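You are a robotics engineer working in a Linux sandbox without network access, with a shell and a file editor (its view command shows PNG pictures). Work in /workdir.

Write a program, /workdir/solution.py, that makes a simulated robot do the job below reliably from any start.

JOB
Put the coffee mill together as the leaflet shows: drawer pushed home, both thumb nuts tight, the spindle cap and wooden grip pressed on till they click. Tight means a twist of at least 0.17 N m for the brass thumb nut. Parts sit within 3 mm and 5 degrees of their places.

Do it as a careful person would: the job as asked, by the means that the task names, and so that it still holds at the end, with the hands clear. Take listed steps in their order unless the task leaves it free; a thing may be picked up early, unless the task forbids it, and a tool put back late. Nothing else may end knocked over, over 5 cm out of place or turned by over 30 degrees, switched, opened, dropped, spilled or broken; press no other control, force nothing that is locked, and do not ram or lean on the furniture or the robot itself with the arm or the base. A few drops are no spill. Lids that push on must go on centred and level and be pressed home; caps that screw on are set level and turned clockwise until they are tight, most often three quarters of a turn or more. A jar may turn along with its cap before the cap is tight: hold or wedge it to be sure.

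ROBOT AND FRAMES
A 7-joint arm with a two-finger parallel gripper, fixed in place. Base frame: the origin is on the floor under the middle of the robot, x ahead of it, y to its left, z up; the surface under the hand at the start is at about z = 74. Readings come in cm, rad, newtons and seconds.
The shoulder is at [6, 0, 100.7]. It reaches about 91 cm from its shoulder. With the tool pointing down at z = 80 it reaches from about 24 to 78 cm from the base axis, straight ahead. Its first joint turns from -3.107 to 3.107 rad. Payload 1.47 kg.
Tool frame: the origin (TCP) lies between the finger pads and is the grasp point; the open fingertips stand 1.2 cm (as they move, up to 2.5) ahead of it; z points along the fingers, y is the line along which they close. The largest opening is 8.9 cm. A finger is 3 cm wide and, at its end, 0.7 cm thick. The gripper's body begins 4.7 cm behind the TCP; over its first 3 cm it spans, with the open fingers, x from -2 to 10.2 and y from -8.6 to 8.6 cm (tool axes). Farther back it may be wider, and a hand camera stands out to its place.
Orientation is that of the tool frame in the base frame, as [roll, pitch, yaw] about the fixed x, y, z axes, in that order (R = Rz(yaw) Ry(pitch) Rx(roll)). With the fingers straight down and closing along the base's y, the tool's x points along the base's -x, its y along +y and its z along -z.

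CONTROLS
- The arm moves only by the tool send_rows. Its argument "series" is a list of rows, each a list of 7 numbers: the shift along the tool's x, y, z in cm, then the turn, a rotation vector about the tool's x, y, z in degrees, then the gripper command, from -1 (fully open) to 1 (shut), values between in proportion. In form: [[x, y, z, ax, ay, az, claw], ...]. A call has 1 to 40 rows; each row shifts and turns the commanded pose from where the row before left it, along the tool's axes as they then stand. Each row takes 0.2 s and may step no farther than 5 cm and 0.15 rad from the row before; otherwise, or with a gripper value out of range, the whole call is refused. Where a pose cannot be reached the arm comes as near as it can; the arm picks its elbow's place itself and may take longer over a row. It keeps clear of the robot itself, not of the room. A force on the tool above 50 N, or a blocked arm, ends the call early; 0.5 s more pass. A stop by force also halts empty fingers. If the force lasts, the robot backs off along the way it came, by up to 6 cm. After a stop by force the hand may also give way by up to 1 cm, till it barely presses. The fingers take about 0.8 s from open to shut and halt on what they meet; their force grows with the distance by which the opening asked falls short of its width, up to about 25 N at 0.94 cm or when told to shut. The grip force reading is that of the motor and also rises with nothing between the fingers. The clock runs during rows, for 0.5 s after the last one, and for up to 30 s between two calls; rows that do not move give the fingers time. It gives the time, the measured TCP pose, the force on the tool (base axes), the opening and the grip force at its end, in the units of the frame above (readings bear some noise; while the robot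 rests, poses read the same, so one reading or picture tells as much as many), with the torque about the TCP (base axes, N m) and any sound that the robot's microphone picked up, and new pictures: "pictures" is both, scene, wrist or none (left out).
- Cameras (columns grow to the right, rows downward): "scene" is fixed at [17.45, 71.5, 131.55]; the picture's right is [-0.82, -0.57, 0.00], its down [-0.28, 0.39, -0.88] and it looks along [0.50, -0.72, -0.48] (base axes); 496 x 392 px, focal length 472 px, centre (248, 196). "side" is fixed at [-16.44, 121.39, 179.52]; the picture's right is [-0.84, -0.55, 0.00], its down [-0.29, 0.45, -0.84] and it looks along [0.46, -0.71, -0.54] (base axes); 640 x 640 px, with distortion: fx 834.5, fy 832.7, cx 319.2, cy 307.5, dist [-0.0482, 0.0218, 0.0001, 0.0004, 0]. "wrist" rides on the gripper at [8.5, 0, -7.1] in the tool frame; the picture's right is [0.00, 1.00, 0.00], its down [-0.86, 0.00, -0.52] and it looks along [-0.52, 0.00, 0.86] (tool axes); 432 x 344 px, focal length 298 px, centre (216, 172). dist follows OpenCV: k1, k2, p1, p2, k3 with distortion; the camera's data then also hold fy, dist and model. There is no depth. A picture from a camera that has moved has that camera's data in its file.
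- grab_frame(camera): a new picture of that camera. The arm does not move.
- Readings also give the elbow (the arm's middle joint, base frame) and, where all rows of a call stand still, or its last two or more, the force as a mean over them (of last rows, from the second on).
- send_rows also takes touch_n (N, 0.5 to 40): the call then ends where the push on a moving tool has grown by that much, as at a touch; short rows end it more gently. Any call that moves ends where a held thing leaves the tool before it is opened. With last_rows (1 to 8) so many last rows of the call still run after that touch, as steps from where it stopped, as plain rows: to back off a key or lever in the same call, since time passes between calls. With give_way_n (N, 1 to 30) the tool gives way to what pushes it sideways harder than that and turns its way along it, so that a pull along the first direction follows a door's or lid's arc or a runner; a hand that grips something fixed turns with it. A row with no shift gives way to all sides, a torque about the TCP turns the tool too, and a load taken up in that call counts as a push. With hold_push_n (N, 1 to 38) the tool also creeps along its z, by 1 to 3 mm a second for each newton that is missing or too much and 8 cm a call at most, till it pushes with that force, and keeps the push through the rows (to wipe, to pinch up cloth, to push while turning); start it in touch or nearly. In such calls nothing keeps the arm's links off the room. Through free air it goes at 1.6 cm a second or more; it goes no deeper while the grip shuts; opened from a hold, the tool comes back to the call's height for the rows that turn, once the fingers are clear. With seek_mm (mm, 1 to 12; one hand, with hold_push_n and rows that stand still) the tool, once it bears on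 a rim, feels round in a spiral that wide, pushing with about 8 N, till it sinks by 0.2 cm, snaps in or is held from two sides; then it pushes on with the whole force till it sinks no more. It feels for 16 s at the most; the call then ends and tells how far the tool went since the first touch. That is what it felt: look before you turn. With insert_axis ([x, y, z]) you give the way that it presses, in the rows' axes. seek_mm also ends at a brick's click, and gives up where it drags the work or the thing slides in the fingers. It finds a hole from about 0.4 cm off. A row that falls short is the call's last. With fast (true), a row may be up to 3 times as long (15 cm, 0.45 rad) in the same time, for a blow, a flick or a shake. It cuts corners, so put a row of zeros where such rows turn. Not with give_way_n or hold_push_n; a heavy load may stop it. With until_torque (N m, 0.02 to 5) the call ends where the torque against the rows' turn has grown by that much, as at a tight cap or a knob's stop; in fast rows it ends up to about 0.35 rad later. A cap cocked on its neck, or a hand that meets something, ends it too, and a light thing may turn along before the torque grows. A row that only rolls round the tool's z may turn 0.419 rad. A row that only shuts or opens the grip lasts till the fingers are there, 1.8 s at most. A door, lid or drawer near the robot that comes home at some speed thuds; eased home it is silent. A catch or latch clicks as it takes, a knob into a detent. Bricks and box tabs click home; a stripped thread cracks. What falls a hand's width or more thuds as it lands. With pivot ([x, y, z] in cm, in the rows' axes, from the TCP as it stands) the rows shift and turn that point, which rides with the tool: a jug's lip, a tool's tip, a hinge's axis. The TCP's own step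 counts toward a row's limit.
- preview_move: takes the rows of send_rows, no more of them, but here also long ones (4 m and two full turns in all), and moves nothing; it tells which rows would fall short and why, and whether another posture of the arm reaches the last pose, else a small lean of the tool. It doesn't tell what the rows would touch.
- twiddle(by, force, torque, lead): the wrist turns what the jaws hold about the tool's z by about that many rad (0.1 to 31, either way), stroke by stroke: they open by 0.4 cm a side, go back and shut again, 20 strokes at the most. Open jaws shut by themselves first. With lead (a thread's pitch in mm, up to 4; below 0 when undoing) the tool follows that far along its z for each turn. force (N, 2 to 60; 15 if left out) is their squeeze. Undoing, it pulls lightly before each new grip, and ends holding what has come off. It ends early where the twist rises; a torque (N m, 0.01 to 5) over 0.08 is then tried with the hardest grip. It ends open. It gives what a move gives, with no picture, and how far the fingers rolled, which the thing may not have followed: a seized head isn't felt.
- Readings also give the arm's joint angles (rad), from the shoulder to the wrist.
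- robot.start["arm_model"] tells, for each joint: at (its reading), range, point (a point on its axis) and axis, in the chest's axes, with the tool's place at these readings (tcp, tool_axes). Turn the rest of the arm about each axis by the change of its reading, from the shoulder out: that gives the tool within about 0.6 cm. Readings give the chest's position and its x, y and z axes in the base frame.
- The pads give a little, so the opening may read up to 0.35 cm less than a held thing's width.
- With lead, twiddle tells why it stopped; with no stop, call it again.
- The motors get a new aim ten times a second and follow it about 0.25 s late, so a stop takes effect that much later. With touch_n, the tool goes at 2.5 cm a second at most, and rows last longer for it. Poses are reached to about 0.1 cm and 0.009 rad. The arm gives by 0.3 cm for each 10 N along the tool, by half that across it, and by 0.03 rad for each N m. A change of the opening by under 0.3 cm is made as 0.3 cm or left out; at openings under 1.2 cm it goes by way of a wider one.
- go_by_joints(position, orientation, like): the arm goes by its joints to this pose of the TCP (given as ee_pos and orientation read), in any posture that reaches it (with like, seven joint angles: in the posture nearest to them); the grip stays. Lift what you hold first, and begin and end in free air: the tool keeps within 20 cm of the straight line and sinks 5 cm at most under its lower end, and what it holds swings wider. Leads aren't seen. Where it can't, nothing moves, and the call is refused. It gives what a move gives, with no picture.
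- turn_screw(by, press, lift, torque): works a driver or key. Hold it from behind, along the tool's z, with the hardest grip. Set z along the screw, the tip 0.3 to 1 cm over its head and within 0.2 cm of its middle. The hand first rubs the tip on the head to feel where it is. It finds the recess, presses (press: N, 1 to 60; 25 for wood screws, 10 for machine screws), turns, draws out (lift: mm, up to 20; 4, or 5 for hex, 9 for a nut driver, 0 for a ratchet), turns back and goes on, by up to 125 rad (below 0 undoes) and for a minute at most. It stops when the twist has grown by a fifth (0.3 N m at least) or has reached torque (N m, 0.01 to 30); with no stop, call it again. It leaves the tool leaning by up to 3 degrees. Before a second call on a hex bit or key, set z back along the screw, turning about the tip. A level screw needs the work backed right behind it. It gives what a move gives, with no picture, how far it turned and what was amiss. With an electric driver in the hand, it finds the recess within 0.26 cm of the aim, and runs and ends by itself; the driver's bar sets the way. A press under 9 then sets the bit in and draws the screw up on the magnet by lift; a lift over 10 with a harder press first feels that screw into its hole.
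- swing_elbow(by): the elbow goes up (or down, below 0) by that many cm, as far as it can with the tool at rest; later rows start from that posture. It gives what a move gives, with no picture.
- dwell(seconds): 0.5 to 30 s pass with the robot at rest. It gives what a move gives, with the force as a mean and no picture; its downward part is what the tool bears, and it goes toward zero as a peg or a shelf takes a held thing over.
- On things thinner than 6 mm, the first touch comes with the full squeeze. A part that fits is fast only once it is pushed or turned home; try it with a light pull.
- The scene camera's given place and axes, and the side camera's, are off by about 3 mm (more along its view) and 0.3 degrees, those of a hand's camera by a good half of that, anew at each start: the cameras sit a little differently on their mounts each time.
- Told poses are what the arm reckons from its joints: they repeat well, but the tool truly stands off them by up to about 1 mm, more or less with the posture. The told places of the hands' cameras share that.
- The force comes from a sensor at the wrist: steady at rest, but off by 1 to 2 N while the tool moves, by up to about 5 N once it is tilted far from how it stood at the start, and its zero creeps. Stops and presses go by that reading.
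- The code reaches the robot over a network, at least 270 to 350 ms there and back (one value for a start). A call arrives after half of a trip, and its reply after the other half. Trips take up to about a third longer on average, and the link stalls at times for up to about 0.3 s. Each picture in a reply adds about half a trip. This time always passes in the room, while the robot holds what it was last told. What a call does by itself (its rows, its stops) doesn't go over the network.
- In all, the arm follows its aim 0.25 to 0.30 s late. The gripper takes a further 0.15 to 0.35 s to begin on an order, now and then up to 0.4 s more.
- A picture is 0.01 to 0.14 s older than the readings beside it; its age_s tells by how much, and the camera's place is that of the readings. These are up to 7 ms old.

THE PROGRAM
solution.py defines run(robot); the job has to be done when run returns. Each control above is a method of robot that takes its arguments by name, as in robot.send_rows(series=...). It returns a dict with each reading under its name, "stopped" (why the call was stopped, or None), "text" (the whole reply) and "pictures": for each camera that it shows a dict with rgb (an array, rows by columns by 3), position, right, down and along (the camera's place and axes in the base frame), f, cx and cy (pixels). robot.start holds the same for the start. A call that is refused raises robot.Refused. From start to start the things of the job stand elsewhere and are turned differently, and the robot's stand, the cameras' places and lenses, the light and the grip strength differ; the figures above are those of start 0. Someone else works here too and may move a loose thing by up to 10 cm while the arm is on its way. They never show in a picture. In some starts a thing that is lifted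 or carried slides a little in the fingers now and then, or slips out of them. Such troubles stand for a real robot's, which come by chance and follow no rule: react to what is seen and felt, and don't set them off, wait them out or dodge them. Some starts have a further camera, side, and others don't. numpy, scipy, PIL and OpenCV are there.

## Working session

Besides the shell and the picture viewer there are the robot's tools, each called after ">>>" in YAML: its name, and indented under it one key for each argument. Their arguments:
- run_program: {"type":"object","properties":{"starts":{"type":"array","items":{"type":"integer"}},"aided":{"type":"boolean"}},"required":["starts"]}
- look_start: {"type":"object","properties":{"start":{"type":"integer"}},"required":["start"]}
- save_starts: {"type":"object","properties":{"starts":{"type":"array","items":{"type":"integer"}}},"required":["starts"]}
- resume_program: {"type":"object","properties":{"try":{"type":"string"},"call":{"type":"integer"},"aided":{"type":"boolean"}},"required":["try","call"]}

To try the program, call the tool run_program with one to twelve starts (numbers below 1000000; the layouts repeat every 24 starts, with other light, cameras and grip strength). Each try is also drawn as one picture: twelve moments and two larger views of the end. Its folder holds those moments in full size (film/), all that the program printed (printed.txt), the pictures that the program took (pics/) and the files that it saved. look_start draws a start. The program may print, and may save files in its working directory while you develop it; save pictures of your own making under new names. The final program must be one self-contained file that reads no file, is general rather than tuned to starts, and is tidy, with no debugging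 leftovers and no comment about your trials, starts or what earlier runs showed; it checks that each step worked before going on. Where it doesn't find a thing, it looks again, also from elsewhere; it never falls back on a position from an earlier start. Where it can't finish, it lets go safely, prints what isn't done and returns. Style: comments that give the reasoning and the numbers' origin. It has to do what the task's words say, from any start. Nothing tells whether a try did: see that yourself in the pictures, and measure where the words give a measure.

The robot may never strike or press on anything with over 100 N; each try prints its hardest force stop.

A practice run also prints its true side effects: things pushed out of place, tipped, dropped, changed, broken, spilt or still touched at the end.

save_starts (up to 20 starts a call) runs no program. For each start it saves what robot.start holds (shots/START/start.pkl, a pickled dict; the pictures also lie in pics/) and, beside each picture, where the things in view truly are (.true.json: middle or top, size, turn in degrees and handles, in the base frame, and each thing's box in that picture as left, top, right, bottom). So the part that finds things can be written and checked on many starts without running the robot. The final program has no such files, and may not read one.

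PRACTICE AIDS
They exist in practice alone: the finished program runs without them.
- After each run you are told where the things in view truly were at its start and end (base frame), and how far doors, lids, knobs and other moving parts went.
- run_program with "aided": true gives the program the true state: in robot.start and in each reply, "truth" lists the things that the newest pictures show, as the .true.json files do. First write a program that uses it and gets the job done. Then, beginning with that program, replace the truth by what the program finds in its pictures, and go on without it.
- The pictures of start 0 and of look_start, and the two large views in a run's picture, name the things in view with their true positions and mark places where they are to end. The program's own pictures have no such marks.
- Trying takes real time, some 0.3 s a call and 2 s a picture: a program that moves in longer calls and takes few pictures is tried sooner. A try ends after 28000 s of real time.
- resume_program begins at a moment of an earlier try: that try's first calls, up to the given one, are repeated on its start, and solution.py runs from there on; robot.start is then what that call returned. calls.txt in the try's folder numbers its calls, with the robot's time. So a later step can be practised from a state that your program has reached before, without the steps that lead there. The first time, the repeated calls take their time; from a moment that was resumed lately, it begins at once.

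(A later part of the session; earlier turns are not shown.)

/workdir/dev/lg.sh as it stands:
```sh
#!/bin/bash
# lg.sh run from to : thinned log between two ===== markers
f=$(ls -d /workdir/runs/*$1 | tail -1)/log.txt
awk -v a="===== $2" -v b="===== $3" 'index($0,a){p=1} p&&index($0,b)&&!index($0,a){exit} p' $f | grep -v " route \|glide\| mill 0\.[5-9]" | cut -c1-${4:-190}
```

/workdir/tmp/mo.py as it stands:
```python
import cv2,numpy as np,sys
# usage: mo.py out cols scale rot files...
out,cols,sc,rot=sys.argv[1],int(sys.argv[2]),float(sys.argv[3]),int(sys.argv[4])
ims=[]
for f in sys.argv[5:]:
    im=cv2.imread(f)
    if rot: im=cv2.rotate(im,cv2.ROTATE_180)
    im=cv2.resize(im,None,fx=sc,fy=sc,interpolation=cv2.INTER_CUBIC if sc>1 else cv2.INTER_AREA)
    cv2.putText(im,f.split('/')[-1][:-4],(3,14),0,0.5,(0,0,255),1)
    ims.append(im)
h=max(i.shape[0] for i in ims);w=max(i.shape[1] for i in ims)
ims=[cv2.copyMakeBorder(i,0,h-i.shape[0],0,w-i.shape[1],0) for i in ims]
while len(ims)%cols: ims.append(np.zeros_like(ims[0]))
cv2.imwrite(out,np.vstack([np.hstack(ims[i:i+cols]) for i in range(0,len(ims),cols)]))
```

>>> run_program:
  starts: [164,165,166,167,172,173,175,176,179,180,183,184]
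  aided: true

```text
start 164: the program ran to its end; ended at 2314 s after 1189 calls; force stops 1, the hardest at 50 N; side effects: none; picture: runs/037_start164/film.png
truly, at the start (base frame, cm): coffee mill middle [65.4, 6.4, 81.9], turned -12.0 degrees; ring burr middle [77.5, 27.1, 76.1], turned 1.0 degrees; mill spindle middle [69.5, 20.5, 81.4], turned -90.0 degrees; coil spring middle [69.0, 35.2, 75.8], turned 68.0 degrees; spring collar middle [63.0, 24.5, 75.8], turned -90.0 degrees; bean hopper middle [77.3, 46.2, 76.6], turned 55.0 degrees; brass pillar middle [64.7, 44.3, 77.1], turned 27.0 degrees; hopper lid middle [74.3, -17.3, 75.9], turned -91.0 degrees; brass pillar middle [80.8, 32.6, 76.3], turned 123.0 degrees; hopper lid middle [66.5, -17.1, 75.9], turned -91.0 degrees; iron bridge middle [51.0, 31.0, 76.0], turned -90.0 degrees; bearing bush middle [53.8, 43.8, 75.5], turned 110.0 degrees; setting wheel middle [56.5, 23.0, 75.8], turned -90.0 degrees; fibre washer middle [51.2, -14.6, 75.7], turned -91.0 degrees; crank handle middle [58.4, -10.7, 76.1], turned 97.0 degrees; mill drawer middle [69.3, -31.2, 77.2], turned -91.0 degrees
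truly, at the end (base frame, cm): coffee mill middle [55.7, 3.5, 81.9], turned -87.0 degrees; ring burr middle [55.9, 3.4, 83.1], turned -7.0 degrees; mill spindle middle [55.9, 3.5, 86.7], turned -86.0 degrees; coil spring middle [55.8, 3.4, 85.4], turned -46.0 degrees; spring collar middle [55.9, 3.5, 86.8], turned -113.0 degrees; bean hopper middle [55.9, 3.4, 85.5], turned 106.0 degrees; brass pillar middle [56.3, -3.2, 85.3], turned 124.0 degrees; hopper lid middle [52.6, 3.2, 88.4], turned 93.0 degrees; brass pillar middle [55.6, 10.3, 85.3], turned -47.0 degrees; hopper lid middle [59.2, 3.6, 88.4], turned -87.0 degrees; iron bridge middle [55.9, 3.5, 88.1], turned -87.0 degrees; bearing bush middle [55.9, 3.6, 88.5], turned 81.0 degrees; setting wheel middle [55.9, 3.6, 89.7], turned -111.0 degrees; fibre washer middle [55.9, 3.6, 90.3], turned -72.0 degrees; crank handle middle [56.2, -0.5, 92.0], turned -86.0 degrees; mill drawer middle [53.6, 3.4, 77.6], turned -87.0 degrees
Trying again: the fingers met something on their way to the crank
Trying again: the fingers met something on their way to the crank
Trying again: the fingers met something on their way to the crank
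Trying again: the nut does not go into its place
The mill is put together.

start 165: the program ran to its end; ended at 1963 s after 859 calls; force stops 0; side effects: none; picture: runs/037_start165/film.png
truly, at the start (base frame, cm): coffee mill middle [68.2, -4.2, 81.9], turned -88.0 degrees; ring burr middle [67.6, 43.5, 75.3], turned 142.0 degrees; mill spindle middle [69.5, 10.5, 81.4], turned -90.0 degrees; coil spring middle [69.2, 17.6, 75.8], turned -163.0 degrees; spring collar middle [63.0, 14.5, 75.8], turned -90.0 degrees; bean hopper middle [81.0, 32.4, 76.5], turned -87.0 degrees; brass pillar middle [77.0, 19.4, 77.1], turned -103.0 degrees; hopper lid middle [75.1, -26.2, 75.9], turned -90.0 degrees; brass pillar middle [74.2, 8.6, 77.1], turned 91.0 degrees; hopper lid middle [67.3, -26.2, 75.9], turned -90.0 degrees; iron bridge middle [51.0, 21.0, 76.0], turned -90.0 degrees; bearing bush middle [56.0, 31.6, 75.5], turned -93.0 degrees; setting wheel middle [56.5, 13.0, 75.8], turned -90.0 degrees; fibre washer middle [52.0, -24.0, 75.7], turned -90.0 degrees; crank handle middle [58.5, -26.0, 76.4], turned -90.0 degrees; mill drawer middle [70.0, -45.2, 77.2], turned -21.0 degrees
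truly, at the end (base frame, cm): coffee mill middle [55.7, -6.0, 81.9], turned -89.0 degrees; ring burr middle [55.9, -6.0, 83.1], turned -129.0 degrees; mill spindle middle [55.9, -6.1, 86.7], turned -108.0 degrees; coil spring middle [56.1, -6.1, 85.4], turned -151.0 degrees; spring collar middle [56.0, -6.1, 86.8], turned -117.0 degrees; bean hopper middle [55.8, -5.9, 85.5], turned -93.0 degrees; brass pillar middle [56.1, -12.9, 85.3], turned -9.0 degrees; hopper lid middle [53.6, -6.0, 86.9], turned 91.0 degrees; brass pillar middle [55.8, 0.7, 85.3], turned 83.0 degrees; hopper lid middle [59.2, -5.8, 88.4], turned -88.0 degrees; iron bridge middle [55.8, -6.1, 88.1], turned 91.0 degrees; bearing bush middle [55.9, -6.1, 88.5], turned -145.0 degrees; setting wheel middle [56.5, 13.0, 75.8], turned -90.0 degrees; fibre washer middle [52.0, -24.0, 75.7], turned -90.0 degrees; crank handle middle [58.5, -26.0, 76.4], turned -90.0 degrees; mill drawer middle [53.6, -6.2, 77.6], turned -89.0 degrees
Trying again: the lid is not to be seen in its place
Trying again: the fingers can't get at the lid
Trying again: the fingers can't get at the lid
Trying again: the fingers can't get at the lid
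Trying again: the fingers closed to 0.0 cm on the lid, not to 0.7
Trying again: the fingers closed to 0.0 cm on the lid, not to 1.4
Trying again: the fingers can't get at the lid
Trying again: the fingers can't get at the lid
Trying again: the fingers can't get at the lid
Trying again: the fingers closed to 0.0 cm on the lid, not to 0.7
Stopped: the lid did not get into its place.  Not done: lid, wheel, washer, crank, cap, grip

start 166: the program ran to its end; ended at 1951 s after 883 calls; force stops 0; side effects: none; picture: runs/037_start166/film.png
truly, at the start (base frame, cm): coffee mill middle [67.7, -6.2, 81.9], turned -92.0 degrees; ring burr middle [75.9, 10.8, 76.1], turned 129.0 degrees; mill spindle middle [69.5, 10.5, 81.4], turned -90.0 degrees; coil spring middle [65.5, 41.3, 75.0], turned -163.0 degrees; spring collar middle [63.0, 14.5, 75.8], turned -90.0 degrees; bean hopper middle [77.2, 29.1, 76.9], turned -135.0 degrees; brass pillar middle [66.0, 29.5, 77.1], turned 125.0 degrees; hopper lid middle [75.1, -26.2, 75.9], turned -90.0 degrees; brass pillar middle [68.5, 17.0, 77.1], turned -147.0 degrees; hopper lid middle [66.2, -27.3, 75.9], turned -129.0 degrees; iron bridge middle [51.0, 21.0, 76.0], turned -90.0 degrees; bearing bush middle [47.6, 35.4, 74.8], turned 98.0 degrees; setting wheel middle [56.5, 13.0, 75.8], turned -90.0 degrees; fibre washer middle [52.0, -24.0, 75.7], turned -90.0 degrees; crank handle middle [58.5, -26.0, 76.4], turned -90.0 degrees; mill drawer middle [61.9, -49.4, 77.0], turned -124.0 degrees
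truly, at the end (base frame, cm): coffee mill middle [55.7, -5.9, 81.9], turned -91.0 degrees; ring burr middle [55.9, -5.9, 83.1], turned 66.0 degrees; mill spindle middle [56.0, -5.9, 86.7], turned -95.0 degrees; coil spring middle [56.1, -5.9, 85.4], turned 43.0 degrees; spring collar middle [56.1, -5.9, 86.8], turned -132.0 degrees; bean hopper middle [55.8, -5.8, 85.5], turned -163.0 degrees; brass pillar middle [55.9, -12.8, 85.3], turned 112.0 degrees; hopper lid middle [53.8, -5.8, 86.7], turned 89.0 degrees; brass pillar middle [56.1, 0.9, 85.3], turned -151.0 degrees; hopper lid middle [59.3, -5.8, 88.4], turned -91.0 degrees; iron bridge middle [56.0, -6.0, 88.1], turned 89.0 degrees; bearing bush middle [56.0, -6.0, 88.5], turned -12.0 degrees; setting wheel middle [56.5, 13.0, 75.8], turned -90.0 degrees; fibre washer middle [52.0, -24.0, 75.7], turned -90.0 degrees; crank handle middle [58.5, -26.0, 76.4], turned -90.0 degrees; mill drawer middle [53.6, -6.0, 77.6], turned -91.0 degrees
Trying again: the lid is not in line with its place
Trying again: the fingers closed to 0.0 cm on the lid, not to 0.7
Trying again: the fingers closed to 0.0 cm on the lid, not to 1.4
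Trying again: the fingers can't get at the lid
Trying again: the fingers can't get at the lid
Trying again: the fingers can't get at the lid
Stopped: the lid did not get into its place.  Not done: lid, wheel, washer, crank, cap, grip

start 167: the program ran to its end; ended at 2066 s after 1107 calls; force stops 0; side effects: none; picture: runs/037_start167/film.png
truly, at the start (base frame, cm): coffee mill middle [65.2, 4.0, 81.9], turned 16.0 degrees; ring burr middle [75.4, 18.8, 76.1], turned 132.0 degrees; mill spindle middle [69.5, 20.5, 81.4], turned -90.0 degrees; coil spring middle [70.5, 29.4, 75.8], turned 166.0 degrees; spring collar middle [63.0, 24.5, 75.8], turned -90.0 degrees; bean hopper middle [71.3, 46.3, 76.6], turned 72.0 degrees; brass pillar middle [81.3, 34.3, 76.3], turned -136.0 degrees; hopper lid middle [73.7, -15.1, 75.9], turned -87.0 degrees; brass pillar middle [69.0, 24.5, 77.1], turned 131.0 degrees; hopper lid middle [64.0, -13.5, 75.9], turned -111.0 degrees; iron bridge middle [51.0, 31.0, 76.0], turned -90.0 degrees; bearing bush middle [59.9, 31.7, 75.5], turned 154.0 degrees; setting wheel middle [56.5, 23.0, 75.8], turned -90.0 degrees; fibre washer middle [50.5, -14.2, 75.7], turned -87.0 degrees; crank handle middle [56.4, -18.2, 76.4], turned -90.0 degrees; mill drawer middle [65.6, -36.3, 77.2], turned 96.0 degrees
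truly, at the end (base frame, cm): coffee mill middle [55.8, 4.1, 81.9], turned -87.0 degrees; ring burr middle [56.1, 4.1, 83.1], turned 144.0 degrees; mill spindle middle [56.0, 4.2, 86.6], turned -87.0 degrees; coil spring middle [56.0, 4.1, 85.4], turned 72.0 degrees; spring collar middle [56.0, 4.1, 86.8], turned -88.0 degrees; bean hopper middle [56.2, 4.1, 85.5], turned 83.0 degrees; brass pillar middle [56.4, -2.7, 85.3], turned 3.0 degrees; hopper lid middle [52.7, 4.1, 88.4], turned 92.0 degrees; brass pillar middle [55.7, 10.9, 85.3], turned 130.0 degrees; hopper lid middle [59.6, 4.3, 88.4], turned -87.0 degrees; iron bridge middle [56.1, 4.2, 88.1], turned -87.0 degrees; bearing bush middle [56.0, 4.2, 88.5], turned 150.0 degrees; setting wheel middle [56.0, 4.2, 89.7], turned -86.0 degrees; fibre washer middle [56.0, 4.2, 90.3], turned -73.0 degrees; crank handle middle [56.2, 0.1, 91.9], turned -87.0 degrees; mill drawer middle [53.7, 4.1, 77.6], turned -87.0 degrees
Trying again: the cap slipped out of the fingers
The mill is put together.

start 172: the program ran to its end; ended at 1824 s after 955 calls; force stops 0; side effects: none; picture: runs/037_start172/film.png
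truly, at the start (base frame, cm): coffee mill middle [59.0, -15.0, 81.9], turned 173.0 degrees; ring burr middle [81.5, 22.2, 75.3], turned 179.0 degrees; mill spindle middle [69.5, 0.5, 81.4], turned -90.0 degrees; coil spring middle [74.6, -0.6, 75.8], turned 63.0 degrees; spring collar middle [63.0, 4.5, 75.8], turned -90.0 degrees; bean hopper middle [70.8, 15.5, 76.9], turned -72.0 degrees; brass pillar middle [61.5, 1.0, 77.1], turned -67.0 degrees; hopper lid middle [75.1, -36.2, 75.9], turned -90.0 degrees; brass pillar middle [61.9, 28.1, 74.8], turned -180.0 degrees; hopper lid middle [67.3, -36.2, 75.9], turned -90.0 degrees; iron bridge middle [51.0, 11.0, 76.0], turned -90.0 degrees; bearing bush middle [56.6, 15.4, 75.5], turned 129.0 degrees; setting wheel middle [56.5, 3.0, 75.8], turned -90.0 degrees; fibre washer middle [52.0, -34.0, 75.7], turned -90.0 degrees; crank handle middle [58.5, -36.0, 76.4], turned -90.0 degrees; mill drawer middle [64.0, -54.3, 77.2], turned 115.0 degrees
truly, at the end (base frame, cm): coffee mill middle [55.6, -16.2, 81.9], turned -97.0 degrees; ring burr middle [55.8, -16.2, 83.1], turned 163.0 degrees; mill spindle middle [55.9, -16.2, 86.7], turned -97.0 degrees; coil spring middle [55.9, -16.2, 85.4], turned 148.0 degrees; spring collar middle [55.9, -16.2, 86.8], turned -129.0 degrees; bean hopper middle [55.8, -16.3, 85.5], turned -130.0 degrees; brass pillar middle [56.7, -9.4, 85.3], turned -75.0 degrees; hopper lid middle [52.5, -15.9, 88.4], turned 82.0 degrees; brass pillar middle [54.9, -23.0, 85.3], turned -88.0 degrees; hopper lid middle [59.1, -16.6, 88.4], turned -98.0 degrees; iron bridge middle [55.8, -16.3, 88.1], turned 82.0 degrees; bearing bush middle [55.8, -16.2, 88.5], turned 93.0 degrees;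 setting wheel middle [55.9, -16.2, 89.7], turned -106.0 degrees; fibre washer middle [55.9, -16.2, 90.3], turned -61.0 degrees; crank handle middle [55.4, -20.3, 91.9], turned -97.0 degrees; mill drawer middle [53.5, -15.8, 77.6], turned -97.0 degrees
Trying again: the burr slipped out of the fingers
The mill is put together.

start 173: the program ran to its end; ended at 2148 s after 1078 calls; force stops 0; side effects: none; picture: runs/037_start173/film.png
truly, at the start (base frame, cm): coffee mill middle [65.1, -1.0, 81.9], turned -161.0 degrees; ring burr middle [63.6, 38.8, 76.1], turned -41.0 degrees; mill spindle middle [69.5, 15.5, 81.4], turned -90.0 degrees; coil spring middle [67.4, 21.4, 75.8], turned -163.0 degrees; spring collar middle [63.0, 19.5, 75.8], turned -90.0 degrees; bean hopper middle [78.0, 33.0, 76.9], turned -135.0 degrees; brass pillar middle [66.7, 44.4, 76.3], turned -177.0 degrees; hopper lid middle [75.1, -21.2, 75.9], turned -90.0 degrees; brass pillar middle [65.1, 10.1, 74.8], turned -2.0 degrees; hopper lid middle [67.3, -21.2, 75.9], turned -90.0 degrees; iron bridge middle [51.0, 26.0, 76.0], turned -90.0 degrees; bearing bush middle [54.3, 45.7, 74.7], turned -12.0 degrees; setting wheel middle [56.5, 18.0, 75.8], turned -90.0 degrees; fibre washer middle [52.0, -19.0, 75.7], turned -90.0 degrees; crank handle middle [58.5, -21.0, 76.4], turned -90.0 degrees; mill drawer middle [64.1, -40.6, 77.2], turned 28.0 degrees
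truly, at the end (base frame, cm): coffee mill middle [55.9, -1.2, 81.9], turned -92.0 degrees; ring burr middle [56.1, -1.2, 83.1], turned -101.0 degrees; mill spindle middle [56.1, -1.2, 86.6], turned -92.0 degrees; coil spring middle [56.1, -1.2, 85.4], turned 161.0 degrees; spring collar middle [56.1, -1.2, 86.8], turned -86.0 degrees; bean hopper middle [56.0, -1.2, 85.5], turned -179.0 degrees; brass pillar middle [55.9, -8.0, 85.3], turned 10.0 degrees; hopper lid middle [52.7, -1.2, 88.4], turned 88.0 degrees; brass pillar middle [56.4, 5.7, 85.3], turned 89.0 degrees; hopper lid middle [59.4, -1.3, 88.4], turned -92.0 degrees; iron bridge middle [56.0, -1.1, 88.1], turned -92.0 degrees; bearing bush middle [56.1, -1.1, 88.5], turned -59.0 degrees; setting wheel middle [56.1, -1.1, 89.7], turned -117.0 degrees; fibre washer middle [56.1, -1.1, 90.3], turned -54.0 degrees; crank handle middle [56.0, -5.3, 91.9], turned -92.0 degrees; mill drawer middle [53.8, -1.2, 77.6], turned -92.0 degrees
The mill is put together.

start 175: the program ran to its end; ended at 2308 s after 1209 calls; force stops 0; side effects: none; picture: runs/037_start175/film.png
truly, at the start (base frame, cm): coffee mill middle [70.8, -9.5, 81.9], turned -177.0 degrees; ring burr middle [62.2, 22.0, 76.1], turned 15.0 degrees; mill spindle middle [69.5, 5.5, 81.4], turned -90.0 degrees; coil spring middle [61.9, 36.4, 75.0], turned -152.0 degrees; spring collar middle [63.0, 9.5, 75.8], turned -90.0 degrees; bean hopper middle [72.3, 22.8, 76.9], turned -90.0 degrees; brass pillar middle [69.4, 1.3, 76.3], turned -19.0 degrees; hopper lid middle [75.1, -31.2, 75.9], turned -90.0 degrees; brass pillar middle [81.6, 22.3, 76.3], turned -170.0 degrees; hopper lid middle [67.3,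 -31.2, 75.9], turned -90.0 degrees; iron bridge middle [51.0, 16.0, 76.0], turned -90.0 degrees; bearing bush middle [55.2, 34.7, 74.7], turned 19.0 degrees; setting wheel middle [56.5, 8.0, 75.8], turned -90.0 degrees; fibre washer middle [52.0, -29.0, 75.7], turned -90.0 degrees; crank handle middle [59.0, -28.2, 76.4], turned -94.0 degrees; mill drawer middle [70.2, -51.2, 77.2], turned -77.0 degrees
truly, at the end (base frame, cm): coffee mill middle [55.7, -10.5, 81.9], turned -93.0 degrees; ring burr middle [55.9, -10.5, 83.1], turned 3.0 degrees; mill spindle middle [55.9, -10.5, 86.6], turned -93.0 degrees; coil spring middle [56.0, -10.6, 85.4], turned 113.0 degrees; spring collar middle [56.0, -10.6, 86.8], turned -122.0 degrees; bean hopper middle [55.8, -10.5, 85.5], turned -151.0 degrees; brass pillar middle [56.2, -3.8, 85.3], turned -37.0 degrees; hopper lid middle [52.7, -10.3, 88.4], turned 88.0 degrees; brass pillar middle [55.5, -17.3, 85.3], turned 172.0 degrees; hopper lid middle [59.3, -10.6, 88.4], turned -93.0 degrees; iron bridge middle [56.0, -10.5, 88.1], turned 87.0 degrees; bearing bush middle [56.0, -10.5, 88.5], turned -37.0 degrees; setting wheel middle [56.0, -10.5, 89.7], turned -118.0 degrees; fibre washer middle [56.0, -10.4, 90.3], turned -65.0 degrees; crank handle middle [55.7, -14.6, 91.9], turned -93.0 degrees; mill drawer middle [53.6, -10.5, 77.6], turned -93.0 degrees
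Trying again: the lid slipped out of the fingers
Trying again: the lid is not in line with its place
Trying again: the grip does not go into its place
The mill is put together.

start 176: the program ran to its end; ended at 1899 s after 977 calls; force stops 0; side effects: none; picture: runs/037_start176/film.png
truly, at the start (base frame, cm): coffee mill middle [70.3, -16.9, 81.9], turned -90.0 degrees; ring burr middle [73.7, 5.9, 76.1], turned -64.0 degrees; mill spindle middle [69.5, 0.5, 81.4], turned -90.0 degrees; coil spring middle [64.8, 24.3, 75.8], turned -118.0 degrees; spring collar middle [63.0, 4.5, 75.8], turned -90.0 degrees; bean hopper middle [76.7, 26.7, 76.5], turned 17.0 degrees; brass pillar middle [68.1, 4.9, 77.1], turned 3.0 degrees; hopper lid middle [74.8, -36.7, 75.9], turned -90.0 degrees; brass pillar middle [65.6, -3.5, 76.3], turned 36.0 degrees; hopper lid middle [67.0, -36.7, 75.9], turned -90.0 degrees; iron bridge middle [51.0, 11.0, 76.0], turned -90.0 degrees; bearing bush middle [48.5, 23.6, 75.5], turned -99.0 degrees; setting wheel middle [56.5, 3.0, 75.8], turned -90.0 degrees; fibre washer middle [51.7, -34.6, 75.7], turned -90.0 degrees; crank handle middle [57.5, -34.2, 76.4], turned -81.0 degrees; mill drawer middle [64.9, -55.4, 77.2], turned 11.0 degrees
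truly, at the end (base frame, cm): coffee mill middle [55.8, -16.3, 81.9], turned -91.0 degrees; ring burr middle [55.9, -16.3, 83.1], turned -81.0 degrees; mill spindle middle [55.9, -16.4, 86.7], turned -152.0 degrees; coil spring middle [56.1, -16.5, 85.4], turned 120.0 degrees; spring collar middle [55.9, -16.4, 86.8], turned -156.0 degrees; bean hopper middle [56.0, -16.3, 85.5], turned -12.0 degrees; brass pillar middle [55.8, -23.2, 85.3], turned -44.0 degrees; hopper lid middle [52.6, -16.2, 88.4], turned 89.0 degrees; brass pillar middle [56.0, -9.6, 85.3], turned 16.0 degrees; hopper lid middle [59.2, -16.4, 88.4], turned -91.0 degrees; iron bridge middle [55.9, -16.4, 88.1], turned 89.0 degrees; bearing bush middle [55.9, -16.4, 88.5], turned -147.0 degrees; setting wheel middle [55.9, -16.4, 89.7], turned -124.0 degrees; fibre washer middle [55.9, -16.4, 90.3], turned -79.0 degrees; crank handle middle [55.8, -20.5, 91.9], turned -92.0 degrees; mill drawer middle [53.6, -16.4, 77.6], turned -91.0 degrees
The mill is put together.

start 179: the program ran to its end; ended at 2273 s after 1152 calls; force stops 0; side effects: none; picture: runs/037_start179/film.png
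truly, at the start (base frame, cm): coffee mill middle [72.9, -3.9, 81.9], turned 5.0 degrees; ring burr middle [75.7, 9.2, 76.1], turned 96.0 degrees; mill spindle middle [69.5, 10.5, 81.4], turned -90.0 degrees; coil spring middle [62.8, 38.7, 75.0], turned -161.0 degrees; spring collar middle [63.0, 14.5, 75.8], turned -90.0 degrees; bean hopper middle [78.3, 27.8, 76.9], turned 89.0 degrees; brass pillar middle [76.3, 16.9, 77.1], turned 161.0 degrees; hopper lid middle [75.1, -26.2, 75.9], turned -90.0 degrees; brass pillar middle [71.5, 15.5, 77.1], turned 82.0 degrees; hopper lid middle [65.6, -26.0, 75.9], turned -74.0 degrees; iron bridge middle [51.0, 21.0, 76.0], turned -90.0 degrees; bearing bush middle [47.2, 32.2, 75.0], turned -68.0 degrees; setting wheel middle [56.5, 13.0, 75.8], turned -90.0 degrees; fibre washer middle [52.0, -24.0, 75.7], turned -90.0 degrees; crank handle middle [58.5, -26.0, 76.4], turned -90.0 degrees; mill drawer middle [63.2, -38.7, 77.2], turned -89.0 degrees
truly, at the end (base frame, cm): coffee mill middle [55.8, -6.2, 81.9], turned -89.0 degrees; ring burr middle [55.9, -6.1, 83.1], turned 51.0 degrees; mill spindle middle [55.9, -6.1, 86.7], turned -90.0 degrees; coil spring middle [55.8, -6.0, 85.4], turned -115.0 degrees; spring collar middle [55.9, -6.1, 86.8], turned -107.0 degrees; bean hopper middle [55.9, -6.2, 85.5], turned -10.0 degrees; brass pillar middle [56.0, -12.9, 85.3], turned -116.0 degrees; hopper lid middle [52.7, -6.2, 88.4], turned 91.0 degrees; brass pillar middle [55.8, 0.6, 85.3], turned 92.0 degrees; hopper lid middle [59.2, -6.0, 88.4], turned -89.0 degrees; iron bridge middle [56.0, -6.1, 88.1], turned 91.0 degrees; bearing bush middle [55.9, -6.0, 88.5], turned -146.0 degrees; setting wheel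 middle [55.9, -6.0, 89.7], turned -115.0 degrees; fibre washer middle [55.9, -6.0, 90.3], turned -82.0 degrees; crank handle middle [55.8, -10.1, 92.0], turned -90.0 degrees; mill drawer middle [53.7, -6.2, 77.6], turned -89.0 degrees
Trying again: the fingers can't get at the grip
Trying again: the fingers can't get at the grip
Trying again: the fingers can't get at the grip
Trying again: the fingers can't get at the grip
Trying again: the fingers can't get at the grip
Trying again: the fingers can't get at the grip
Trying again: the fingers can't get at the grip
Trying again: the fingers can't get at the grip
Trying again: the fingers can't get at the grip
Trying again: the fingers can't get at the grip
Trying again: the fingers can't get at the grip
Trying again: the fingers can't get at the grip
Stopped: the grip did not get into its place.  Not done: grip

start 180: the program ran to its end; ended at 1792 s after 951 calls; force stops 0; side effects: none; picture: runs/037_start180/film.png
truly, at the start (base frame, cm): coffee mill middle [58.6, -15.0, 81.9], turned -77.0 degrees; ring burr middle [81.5, 11.5, 75.3], turned -7.0 degrees; mill spindle middle [69.5, 0.5, 81.4], turned -90.0 degrees; coil spring middle [71.4, 11.0, 75.8], turned -165.0 degrees; spring collar middle [63.0, 4.5, 75.8], turned -90.0 degrees; bean hopper middle [78.3, 27.6, 76.1], turned 23.0 degrees; brass pillar middle [68.4, 16.1, 77.1], turned -50.0 degrees; hopper lid middle [73.8, -32.3, 75.9], turned 90.0 degrees; brass pillar middle [63.6, 27.8, 76.3], turned -13.0 degrees; hopper lid middle [67.3, -36.2, 75.9], turned -90.0 degrees; iron bridge middle [51.0, 11.0, 76.0], turned -90.0 degrees; bearing bush middle [59.4, 12.4, 75.5], turned 16.0 degrees; setting wheel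 middle [56.5, 3.0, 75.8], turned -90.0 degrees; fibre washer middle [52.0, -34.0, 75.7], turned -90.0 degrees; crank handle middle [59.5, -36.9, 76.4], turned 129.0 degrees; mill drawer middle [60.7, -50.9, 77.2], turned 4.0 degrees
truly, at the end (base frame, cm): coffee mill middle [55.6, -16.0, 81.9], turned -85.0 degrees; ring burr middle [55.8, -15.9, 83.1], turned -49.0 degrees; mill spindle middle [55.8, -16.0, 86.6], turned -146.0 degrees; coil spring middle [55.8, -15.9, 85.4], turned -166.0 degrees; spring collar middle [55.8, -16.0, 86.8], turned -143.0 degrees; bean hopper middle [55.8, -15.9, 85.5], turned 11.0 degrees; brass pillar middle [55.2, -9.1, 85.3], turned -72.0 degrees; hopper lid middle [52.4, -16.2, 88.4], turned 95.0 degrees; brass pillar middle [56.5, -22.7, 85.3], turned -51.0 degrees; hopper lid middle [59.1, -15.6, 88.4], turned -85.0 degrees; iron bridge middle [55.7, -15.9, 88.1], turned 95.0 degrees; bearing bush middle [55.8, -15.9, 88.5], turned -18.0 degrees; setting wheel middle [55.8, -15.9, 89.7], turned -108.0 degrees; fibre washer middle [55.8, -15.9, 90.3], turned -63.0 degrees; crank handle middle [56.1, -20.0, 91.9], turned -86.0 degrees; mill drawer middle [53.5, -16.2, 77.6], turned -85.0 degrees
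The mill is put together.

start 183: the program ran to its end; ended at 1982 s after 1037 calls; force stops 1, the hardest at 50 N; side effects: none; picture: runs/037_start183/film.png
truly, at the start (base frame, cm): coffee mill middle [70.1, 3.0, 81.9], turned -98.0 degrees; ring burr middle [84.7, 26.7, 75.9], turned -130.0 degrees; mill spindle middle [74.5, 20.5, 81.4], turned -90.0 degrees; coil spring middle [73.3, 31.7, 75.8], turned 71.0 degrees; spring collar middle [68.0, 24.5, 75.8], turned -90.0 degrees; bean hopper middle [78.9, 43.0, 76.9], turned -153.0 degrees; brass pillar middle [73.9, 15.1, 76.3], turned -161.0 degrees; hopper lid middle [80.1, -16.2, 75.9], turned -90.0 degrees; brass pillar middle [73.0, 25.8, 77.1], turned 161.0 degrees; hopper lid middle [72.3, -16.2, 75.9], turned -90.0 degrees; iron bridge middle [56.0, 31.0, 76.0], turned -90.0 degrees; bearing bush middle [53.4, 42.4, 75.5], turned 43.0 degrees; setting wheel middle [61.5, 23.0, 75.8], turned -90.0 degrees; fibre washer middle [57.0, -14.0, 75.7], turned -90.0 degrees; crank handle middle [63.5, -16.0, 76.4], turned -90.0 degrees; mill drawer middle [68.4, -35.9, 77.2], turned -111.0 degrees
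truly, at the end (base frame, cm): coffee mill middle [55.5, 4.0, 81.9], turned -95.0 degrees; ring burr middle [55.7, 4.0, 83.1], turned 97.0 degrees; mill spindle middle [55.7, 4.0, 86.7], turned 144.0 degrees; coil spring middle [55.9, 4.0, 85.4], turned 42.0 degrees; spring collar middle [55.8, 4.0, 86.8], turned -92.0 degrees; bean hopper middle [55.7, 4.1, 85.5], turned -57.0 degrees; brass pillar middle [56.3, 10.8, 85.3], turned -158.0 degrees; hopper lid middle [52.5, 4.4, 88.4], turned 85.0 degrees; brass pillar middle [55.2, -2.8, 85.3], turned 26.0 degrees; hopper lid middle [59.1, 3.9, 88.4], turned -95.0 degrees; iron bridge middle [55.8, 4.0, 88.1], turned -95.0 degrees; bearing bush middle [55.7, 4.1, 88.5], turned 2.0 degrees; setting wheel middle [55.7, 4.1, 89.7], turned -101.0 degrees; fibre washer middle [55.7, 4.1, 90.3], turned -70.0 degrees; crank handle middle [55.3, 0.0, 92.0], turned -96.0 degrees; mill drawer middle [53.4, 4.1, 77.6], turned -95.0 degrees
Trying again: the grip is not in line with its place
The mill is put together.

start 184: the program ran to its end; ended at 2023 s after 1036 calls; force stops 0; side effects: none; picture: runs/037_start184/film.png
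truly, at the start (base frame, cm): coffee mill middle [67.5, 4.0, 81.9], turned -90.0 degrees; ring burr middle [80.1, 34.0, 75.8], turned -5.0 degrees; mill spindle middle [69.5, 20.5, 81.4], turned -90.0 degrees; coil spring middle [69.7, 14.9, 75.0], turned -176.0 degrees; spring collar middle [63.0, 24.5, 75.8], turned -90.0 degrees; bean hopper middle [70.4, 37.7, 76.9], turned 90.0 degrees; brass pillar middle [66.2, 51.0, 76.3], turned -14.0 degrees; hopper lid middle [75.1, -16.2, 75.9], turned -90.0 degrees; brass pillar middle [71.1, 47.4, 76.3], turned 87.0 degrees; hopper lid middle [67.3, -16.2, 75.9], turned -90.0 degrees; iron bridge middle [51.0, 31.0, 76.0], turned -90.0 degrees; bearing bush middle [48.1, 49.5, 74.7], turned 179.0 degrees; setting wheel middle [56.5, 23.0, 75.8], turned -90.0 degrees; fibre washer middle [52.0, -14.0, 75.7], turned -90.0 degrees; crank handle middle [59.4, -13.0, 76.4], turned -54.0 degrees; mill drawer middle [66.2, -33.5, 77.2], turned -41.0 degrees
truly, at the end (base frame, cm): coffee mill middle [55.7, 3.9, 81.9], turned -91.0 degrees; ring burr middle [56.0, 3.9, 83.1], turned -20.0 degrees; mill spindle middle [56.0, 3.9, 86.7], turned -92.0 degrees; spring collar middle [55.9, 3.9, 86.8], turned -60.0 degrees; bean hopper middle [56.0, 3.8, 85.5], turned 68.0 degrees; brass pillar middle [55.9, -2.9, 85.3], turned -57.0 degrees; hopper lid middle [52.7, 3.8, 88.4], turned 89.0 degrees; brass pillar middle [56.1, 10.7, 85.3], turned -159.0 degrees; hopper lid middle [59.3, 3.8, 88.4], turned -91.0 degrees; iron bridge middle [56.0, 4.0, 88.1], turned -91.0 degrees; bearing bush middle [56.0, 4.0, 88.5], turned 68.0 degrees; setting wheel middle [56.0, 4.0, 89.7], turned -116.0 degrees; fibre washer middle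 [56.0, 4.0, 90.3], turned -39.0 degrees; crank handle middle [55.9, -0.2, 91.9], turned -92.0 degrees; mill drawer middle [53.6, 3.9, 77.6], turned -91.0 degrees; brass thumb nut middle [56.0, 10.7, 89.2], turned -11.0 degrees
Trying again: the fingers closed to 0.0 cm on the bush, not to 2.4
The mill is put together.
```

```bash
cd /workdir
for s in 165 166; do echo "=== $s"; bash dev/lg.sh 037_start$s lid zzz 175 | awk '/===== lid/{c++} c==2' | grep -v "true\|guide" | head -22; done
```

```text
=== 165
1310.4 #661 ===== lid cpu 61
1317.1 #665 confirm lid [0.65] [ 75.12 -26.18  76.04] 3
1317.1 #665 plan lid 4.2 (1.5, 12, 15)
1322.0 #668 take lid 0.65 0.48 True [ 0.    0.   -0.02]
1329.4 #671 grip 1.4 1.41 [-0.01 -0.02  0.06]
1331.6 #673 gauge lid 1636 [0.52, 0.57, 0.54, 0.55, 0.46] [0.   0.02 0.16] [ -0.07 -17.69   0.05] 1.4
1339.6 #677 gauge lid 1556 [0.5, 0.43, 0.31, 0.37, 0.4] [-0.    0.06 -0.01] [-1.2   3.23 -0.56] 1.4
1346.0 #679 gate 15.2 0 14.63 [-0.4 -1.1  2.6] [0.09 0.27]
1350.0 #681 lid 13.06 [-1.7 -0.1  3. ]
1352.1 #682 snug [ 0.01 -0.19 -0.28] [-2.4 -0.6  0.1]
1355.9 #683 snug [-0.02 -0.28 -0.75] [ 0.2 -1.9  1.8]
1359.2 #685 lowered 12.45 13.25 [ 0.2 -0.4  1. ]
1370.9 #693 examine lid [0.37, 0.44] short -0.19 aside 0.08 askew 2.0
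1381.2 #698 examine lid [0.41, 0.36] short -0.88 aside 0.33 askew 5.5
1381.2 #698 TROUBLE the lid is not to be seen in its place
1404.5 #713 search lid [52.84 -6.16 87.63]
1404.5 #713 suspects lid [(0.66, array([53., -6., 87.])), (0.55, array([55., -6., 87.])), (0.41, array([52., -7., 88.])), (0.37, array([52., -6., 89.]))]
1428.8 #719 confirm lid [0.63, 0.39, 0.63] [53.49 -6.18 87.01] 92
1428.8 #719 plan lid 24.0 None
1481.8 #730 confirm lid [0.0, 0.12, 0.65] [53.52 -5.97 86.86] 92
1481.8 #730 plan lid 24.0 None
1537.6 #742 confirm lid [0.0, 0.17, 0.68] [53.52 -5.96 86.87] 91
=== 166
1245.1 #667 ===== lid cpu 62
1251.4 #671 confirm lid [0.66] [ 75.06 -26.2   75.96] 3
1251.4 #671 plan lid 4.3 (1.5, 12, 15)
1256.1 #674 take lid 0.66 0.57 True [-0.   -0.   -0.01]
1263.1 #677 grip 1.41 1.41 [-0.    0.03  0.06]
1265.2 #679 gauge lid 1577 [0.53, 0.55, 0.47, 0.5, 0.5] [0.   0.   0.15] [  1.26 -17.03   0.44] 1.41
1272.6 #683 gauge lid 1510 [0.5, 0.44, 0.4, 0.44, 0.42] [0.   0.07 0.  ] [0.03 2.5  0.03] 1.41
1278.5 #685 gate 15.2 0 14.46 [-0.6  0.1  1.7] [0.01 0.33]
1282.4 #687 lid 12.89 [ 0.6  0.5 -0.1]
1287.7 #690 snug [-0.03 -0.31 -0.33] [-0.3 -0.1 -0.7]
1291.6 #691 snug [-0.08 -0.28 -0.93] [-0.8 -0.8  2.3]
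1294.4 #693 lowered 12.33 13.25 [ 0.  -0.1  0.5]
1305.6 #701 examine lid [0.24, 0.42] short -0.10 aside 0.05 askew 2.4
1315.1 #706 examine lid [0.32, 0.45] short -0.20 aside 0.08 askew 2.3
1315.1 #706 TROUBLE the lid is not in line with its place
1329.5 #715 confirm lid [0.32, 0.32, 0.4] [54.62 -5.44 90.2 ] 85
1342.5 #723 search lid [52.59 -5.97 88.28]
1342.5 #723 suspects lid [(0.4, array([53., -7., 88.])), (0.38, array([52., -6., 89.])), (0.34, array([55., -3., 86.])), (0.34, array([56., -6., 93.]))]
1364.5 #727 confirm lid [0.34, 0.33, 0.41] [52.6  -4.89 88.61] 88
1371.2 #731 confirm lid [0.24, 0.31, 0.29] [51.94 -5.53 88.89] 6
1385.4 #739 confirm lid [0.33, 0.49, 0.61] [55.23 -5.78 88.33] 83
1385.4 #739 plan lid 24.0 None
```

```bash
cd /workdir; for s in 164 165 166 167 172 173 175 176 179 180 183 184; do echo "== $s"; bash dev/lg.sh 037_start$s lid wheel 175 | grep "plan\| lid 1\|snug\|lowered\|examine\|TROUBLE\|!" | head -14 | cut -d' ' -f3- | sed 's/examine lid//; s/  */ /g' | tr '\n' ';' | cut -c1-900; echo; done
```

```text
== 164
plan lid 0.8 (0.4, 1, 0);lid 13.54 [-1.1 -1. 1.6];snug [ 0.03 -0.16 0.27] [-0.2 -0.7 0.4];snug [ 0.07 -0.17 -0.1 ] [-0.6 -0.4 3. ];lowered 13.12 13.25 [-0.9 -0.4 1.4]; [0.74, 0.74] short -0.04 aside 0.09 askew 0.7;plan lid 3.8 (0.4, 1, 0);gauge lid 1504 [0.61, 0.53, 0.55, 0.55, 0.56] [ 0.01 -0.02 0.01] [0.2 0.03 0.23] 1.4;gauge lid 1507 [0.57, 0.5, 0.47, 0.49, 0.51] [ 0. -0.01 0.01] [-0.14 0.49 -0.09] 1.4;lid 13.2 [-1. -0.7 2.2];snug [-0.08 -0.03 0.01] [-1.6 -0.8 0.6];snug [-0.15 -0.02 -0.02] [-0.7 -0.8 1. ];lowered 13.18 13.25 [-0.8 -0.7 0.5]; [0.74, 0.74] short -0.11 aside 0.19 askew 1.9;

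== 165
plan lid 0.9 (0.4, 1, 0);lid 13.56 [-0.5 0. 0.9];snug [ 0.07 -0.18 0.3 ] [ 0. -0.3 -0.3];snug [ 0.01 -0.19 -0.07] [-0.7 -0.3 4.4];lowered 13.15 13.25 [0.3 0.2 0.8]; [0.75, 0.75] short -0.04 aside 0.20 askew 0.5;plan lid 4.2 (1.5, 12, 15);gauge lid 1636 [0.52, 0.57, 0.54, 0.55, 0.46] [0. 0.02 0.16] [ -0.07 -17.69 0.05] 1.4;gauge lid 1556 [0.5, 0.43, 0.31, 0.37, 0.4] [-0. 0.06 -0.01] [-1.2 3.23 -0.56] 1.4;lid 13.06 [-1.7 -0.1 3. ];snug [ 0.01 -0.19 -0.28] [-2.4 -0.6 0.1];snug [-0.02 -0.28 -0.75] [ 0.2 -1.9 1.8];lowered 12.45 13.25 [ 0.2 -0.4 1. ]; [0.37, 0.44] short -0.19 aside 0.08 askew 2.0;

== 166
plan lid 0.9 (0.4, 1, 0);lid 13.62 [-0.2 -0.1 0.5];snug [-0.04 -0.06 0.4 ] [ 2.9 -0.2 -1. ];snug [ 0. -0.08 -0.02] [ 1.2 -0.6 2.7];lowered 13.21 13.25 [ 0.7 -0.2 0.4]; [0.7, 0.73] short -0.03 aside 0.11 askew 0.8;plan lid 4.3 (1.5, 12, 15);gauge lid 1577 [0.53, 0.55, 0.47, 0.5, 0.5] [0. 0. 0.15] [ 1.26 -17.03 0.44] 1.41;gauge lid 1510 [0.5, 0.44, 0.4, 0.44, 0.42] [0. 0.07 0. ] [0.03 2.5 0.03] 1.41;lid 12.89 [ 0.6 0.5 -0.1];snug [-0.03 -0.31 -0.33] [-0.3 -0.1 -0.7];snug [-0.08 -0.28 -0.93] [-0.8 -0.8 2.3];lowered 12.33 13.25 [ 0. -0.1 0.5]; [0.24, 0.42] short -0.10 aside 0.05 askew 2.4;

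== 167
plan lid 0.9 (0.4, 1, 0);lid 13.62 [-0.7 -0.4 0.3];snug [-0.07 -0.09 0.37] [ 1.9 0.1 -0.3];snug [-0.09 -0.09 -0.03] [2.1 1. 2.3];lowered 13.22 13.25 [ 0.5 -0.4 0.7]; [0.69, 0.69] short -0.04 aside 0.13 askew 0.6;plan lid 3.4 (0.4, 1, 0);gauge lid 1498 [0.54, 0.49, 0.55, 0.49, 0.5] [-0.01 0.11 0.31] [ 2.85 -11.52 1.58] 1.4;gauge lid 1253 [0.45, 0.44, 0.39, 0.42, 0.41] [-0. 0.02 -0.06] [ 0.32 -3.76 0.48] 1.4;lid 13.64 [-0.3 -0.7 1.1];snug [0.02 0.02 0.4 ] [-0.4 -0.3 -0.3];snug [0.04 0. 0.41] [-2.2 -0.2 3.3];lowered 13.65 13.25 [-0.5 -0.4 0.4]; [0.77, 0.77] short -0.05 aside 0.10 askew 1.2;

== 172
plan lid 1.4 (0.4, 1, 0);lid 13.56 [-0.4 0.3 0.9];snug [ 0.01 -0.1 0.31] [ 0.9 0.4 -0.2];snug [-0.01 -0.14 -0.05] [-0.3 -0.2 3. ];lowered 13.19 13.25 [-0.5 -0.1 1.1]; [0.66, 0.66] short -0.01 aside 0.17 askew 0.5;plan lid 8.4 (2.5, 27, 30);gauge lid 1618 [0.41, 0.46, 0.5, 0.26, 0.53] [-0. 0.03 -0.11] [ 0.47 -5.2 -0.12] 1.41;gauge lid 1479 [0.51, 0.44, 0.21, 0.45, 0.46] [0. 0.02 0.04] [-0.76 1.11 -0.5 ] 1.41;lid 13.17 [ 0. -0.7 0.8];snug [-0.06 0.07 -0.04] [-0.9 -0.4 0.4];snug [-0.1 0.06 -0.04] [-1.5 -0.4 3. ];lowered 13.18 13.25 [-0.5 -0.6 0.6]; [0.71, 0.71] short -0.12 aside 0.11 askew 2.3;

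== 173
plan lid 0.8 (0.4, 0, 0);lid 13.52 [ 0.2 -0.6 0.6];snug [-0.04 -0.16 0.24] [ 1.6 -0.6 -0.3];snug [-0.04 -0.21 -0.16] [ 0.2 -0.9 2.6];lowered 13.12 13.25 [-0.2 -0.8 0.6]; [0.64, 0.64] short 0.01 aside 0.19 askew 0.5;plan lid 4.7 (1.5, 12, 15);gauge lid 1598 [0.47, 0.22, 0.52, 0.42, 0.42] [ 0. 0.02 -0.27] [-1.11 7.56 -1.11] 1.4;gauge lid 1550 [0.27, 0.29, 0.28, 0.29, 0.19] [0. 0.03 0.22] [ 1.33 -13.74 0.07] 1.4;lid 13.61 [ 0.1 -1.2 -0.7];snug [-0.02 0.26 0.38] [ 0.1 -1.1 -0.7];snug [-0.12 0.32 0.21] [-3.8 -1.2 4.5];lowered 13.48 13.25 [-0.1 -0.7 0.1]; [0.67, 0.67] short 0.20 aside 0.14 askew 2.8;

== 175
plan lid 0.9 (0.4, 1, 0);lid 13.49 [-0.7 -1. 1.3];snug [-0.08 -0.02 0.25] [-0.1 -1.1 0.1];snug [-0.13 -0.05 -0.15] [ 1.4 -1.3 2.8];lowered 13.07 13.25 [-0.1 -0.9 0.9]; [0.72, 0.72] short -0.01 aside 0.12 askew 0.6;plan lid 5.2 (2.0, 12, 15);gauge lid 1492 [0.5, 0.45, 0.24, 0.41, 0.44] [ 0.03 -0.05 0.04] [-0.23 2.42 -0.41] 1.41; ! go_by_joints the held thing left the tool; the commanded pose is now the measured one [] open 0.0;TROUBLE the lid slipped out of the fingers;plan lid 1.2 (0.4, 0, 0);gauge lid 1524 [0.63, 0.54, 0.56, 0.55, 0.57] [0.03 0. 0. ] [-0.2 0.22 0.54] 1.41;gauge lid 1407 [0.45, 0.38, 0.31, 0.29, 0.3] [-0. -0.01 0. ] [-3.16 -3.33 -0.99] 1.41;lid 13.66 [-1.4 -0.5 1.8];

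== 176
plan lid 1.0 (0.4, 2, 0);lid 13.13 [-0.4 1. 2.9];snug [-0.04 -0.13 -0.09] [2.5 1. 3.5];snug [ 0.01 -0.17 -0.11] [3.4 0. 3.1];lowered 13.12 13.25 [ 4.5 0.1 -1. ]; [0.75, 0.48] short -0.08 aside 0.26 askew 0.8;plan lid 6.6 (2.0, 14, 15);gauge lid 1507 [0.56, 0.48, 0.33, 0.5, 0.51] [-0.01 0.05 -0.01] [0.04 1.97 0.89] 1.41;gauge lid 1467 [0.65, 0.58, 0.17, 0.54, 0.59] [ 0. -0.01 -0.02] [1.22 1.54 1.46] 1.41;lid 13.53 [0.8 0.8 0. ];snug [ 0. -0.17 0.27] [-2.1 1.1 -0.1];snug [ 0.06 -0.17 0.07] [-2.7 2.2 2.3];lowered 13.09 13.25 [-1.7 2.1 -0.2]; [0.76, 0.76] short -0.06 aside 0.07 askew 0.6;

== 179
plan lid 1.0 (0.4, 2, 0);lid 13.45 [-0.6 0.6 0.5];snug [-0.01 -0.17 0.24] [ 0. 0.4 -0.6];snug [ 0.02 -0.12 -0.08] [ 1.8 -0.1 3.6];lowered 13.12 13.25 [0.7 0.2 0.5]; [0.7, 0.7] short -0.02 aside 0.07 askew 0.5;plan lid 4.4 (1.5, 16, 15);gauge lid 1579 [0.66, 0.59, 0.6, 0.61, 0.6] [ 0.02 -0.02 0.03] [-0.49 0.31 -0.48] 1.39;gauge lid 1579 [0.56, 0.44, 0.48, 0.43, 0.5] [ 0. -0.01 0.01] [-0.28 1.74 -0.06] 1.39;lid 13.63 [-0.3 0.3 -0.1];snug [-0.02 -0.15 0.47] [-1.5 -0.1 -0.6];snug [-0.02 -0.17 0.06] [-1.4 0.3 2.2];lowered 13.24 13.25 [-0.1 0.5 -0.3]; [0.67, 0.68] short -0.16 aside 0.22 askew 2.4;

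== 180
plan lid 1.1 (0.4, 2, 0);lid 13.58 [ 0.3 -0.3 0.8];snug [-0.06 -0.13 0.32] [ 0.6 0.1 -0.1];snug [-0.08 -0.08 -0.08] [0.1 0.4 2.7];lowered 13.16 13.25 [ 0.1 -0.1 0.9]; [0.76, 0.76] short -0.00 aside 0.12 askew 0.2;plan lid 4.6 (3.0, 15, 15);gauge lid 1228 [0.69, 0.43, 0.63, 0.64, 0.64] [-0.03 -0.02 0.01] [-0.41 0.81 -0.29] 1.4;gauge lid 1250 [0.75, 0.65, 0.68, 0.69, 0.69] [-0. 0.03 0.06] [-0.36 0.88 -0.32] 1.4;lid 13.63 [0.1 0.1 0.4];snug [ 0.04 -0.06 0.37] [ 0.1 0. -0.2];snug [ 0.13 -0. 0.17] [-2.5 1.3 2.8];lowered 13.27 13.25 [-0.2 -0.1 0. ]; [0.74, 0.74] short -0.16 aside 0.01 askew 3.0;

== 183
plan lid 0.8 (0.4, 1, 0);lid 13.59 [-0.6 0. -0.2];snug [-0.08 -0.13 0.36] [ 3.4 -0.6 -1.1];snug [-0.1 -0.16 -0.09] [ 1.1 -0.8 2.9];lowered 13.15 13.25 [ 2.3 0.5 -0.7]; [0.71, 0.71] short -0.06 aside 0.13 askew 0.7;plan lid 5.6 (1.5, 16, 15);gauge lid 1576 [0.67, 0.36, 0.6, 0.49, 0.61] [-0. -0.03 -0. ] [-0.24 0.22 -0.19] 1.4;gauge lid 1544 [0.4, 0.34, 0.29, 0.34, 0.31] [-0. -0.02 0.06] [ 1.58 -1.83 0.96] 1.4;lid 13.63 [-0.5 -0.2 0.3];snug [ 0.13 -0.12 0.31] [-2.7 0.6 -0.9];snug [ 0.16 -0.1 -0.05] [-3.4 -0.2 3.5];lowered 13.19 13.25 [-0.6 0.2 -0.2]; [0.74, 0.74] short -0.14 aside 0.16 askew 1.7;

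== 184
plan lid 0.9 (0.4, 1, 0);lid 13.8 [-1.8 -0.6 0.2];snug [0.06 0.03 0.54] [ 1.3 -0.6 -0.9];snug [0.1 0.01 0.1 ] [-0.1 -1.1 2.6];lowered 13.37 13.25 [-0.4 -0.6 -0.3]; [0.66, 0.66] short -0.03 aside 0.12 askew 0.5;plan lid 4.0 (0.4, 1, 0);gauge lid 1486 [0.57, 0.31, 0.52, 0.5, 0.51] [ 0. -0.06 0. ] [-0.15 0.73 0.06] 1.4;gauge lid 1491 [0.5, 0.43, 0.41, 0.43, 0.44] [-0. 0. 0.03] [-0.11 0.93 -0.13] 1.4;lid 13.66 [-1.3 -0.5 -0.4];snug [-0.06 -0.18 0.4 ] [-4.1 -0.6 -0.2];snug [-0.03 -0.18 0.04] [-6.8 -0.6 2.7];lowered 13.28 13.25 [-5.9 -0.4 0.9]; [0.7, 0.67] short -0.12 aside 0.17 askew 2.0;
```

```bash
cd /workdir; bash dev/lg.sh 037_start165 lid zzz 175 | awk '/===== lid/{c++} c==2' | grep "true hopper lid" | head -6;  bash dev/lg.sh 037_start166 lid zzz 175 | awk '/===== lid/{c++} c==2' | grep "true hopper lid" | head -5; cat dev/mo.py; python dev/mo.py 3 0.55 037_start165:668,673,677 037_start166:674,679,683
```

```text
1317.1 #665       true hopper lid [75.1, -26.2, 75.9] tilt 0 yaw -90.0 mine-true [0.02 0.02 0.14] tilt 3.2
1322.0 #668       true hopper lid [75.1, -26.2, 75.9] tilt 0 yaw -90.0 mine-true [0.02 0.02 0.12] tilt 3.2
1331.6 #673       true hopper lid [75.1, -26.2, 79.0] tilt 0 yaw -90.0 mine-true [ 0.17  0.08 -0.  ] tilt 14.7
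1339.6 #677       true hopper lid [52.5, -6.2, 92.6] tilt 15 yaw 91.0 mine-true [-0.16 -0.05  0.  ] tilt 3.5
1339.6 #677       true hopper lid [52.5, -6.2, 92.6] tilt 15 yaw 91.0 mine-true [-0.16 -0.05  0.  ] tilt 3.5
1370.9 #693       true hopper lid [53.6, -6.2, 87.0] tilt 91 yaw 91.0 mine-true [-1.08  0.22  1.19] tilt 1.8
1251.4 #671       true hopper lid [75.1, -26.2, 75.9] tilt 0 yaw -90.0 mine-true [-0.04 -0.    0.06] tilt 3.1
1256.1 #674       true hopper lid [75.1, -26.2, 75.9] tilt 0 yaw -90.0 mine-true [-0.04 -0.01  0.06] tilt 2.9
1265.2 #679       true hopper lid [75.1, -26.2, 79.0] tilt 0 yaw -90.0 mine-true [ 0.17 -0.03 -0.09] tilt 14.2
1272.6 #683       true hopper lid [52.6, -5.9, 92.6] tilt 14 yaw 90.0 mine-true [-0.24  0.03 -0.01] tilt 2.5
1272.6 #683       true hopper lid [52.6, -5.9, 92.6] tilt 14 yaw 90.0 mine-true [-0.24  0.03 -0.01] tilt 2.5
"mo.py cols scale run:n ... -> tmp/a.png of the show pictures"
import sys,glob,cv2,numpy as np
cols,k=int(sys.argv[1]),float(sys.argv[2]); ims=[]
for a in sys.argv[3:]:
    r,ns=a.split(':'); d=sorted(glob.glob(f'/workdir/runs/*{r}'))[-1]
    for n in ns.split(','):
        f=sorted(glob.glob(f'{d}/show/{int(n):04d}_*.jpg'))[-1]; im=cv2.imread(f)
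        for i in range(im.shape[1]//864):
            t=cv2.resize(im[:,864*i:864*(i+1)],None,fx=k,fy=k,interpolation=cv2.INTER_AREA)
            cv2.putText(t,r[-3:]+' '+f.split('/')[-1][:-4],(4,16),0,.5,(255,0,255),1,16); ims.append(t)
while len(ims)%cols: ims.append(ims[0]*0)
cv2.imwrite('/workdir/tmp/a.png',np.vstack([np.hstack(ims[i:i+cols]) for i in range(0,len(ims),cols)]))
```

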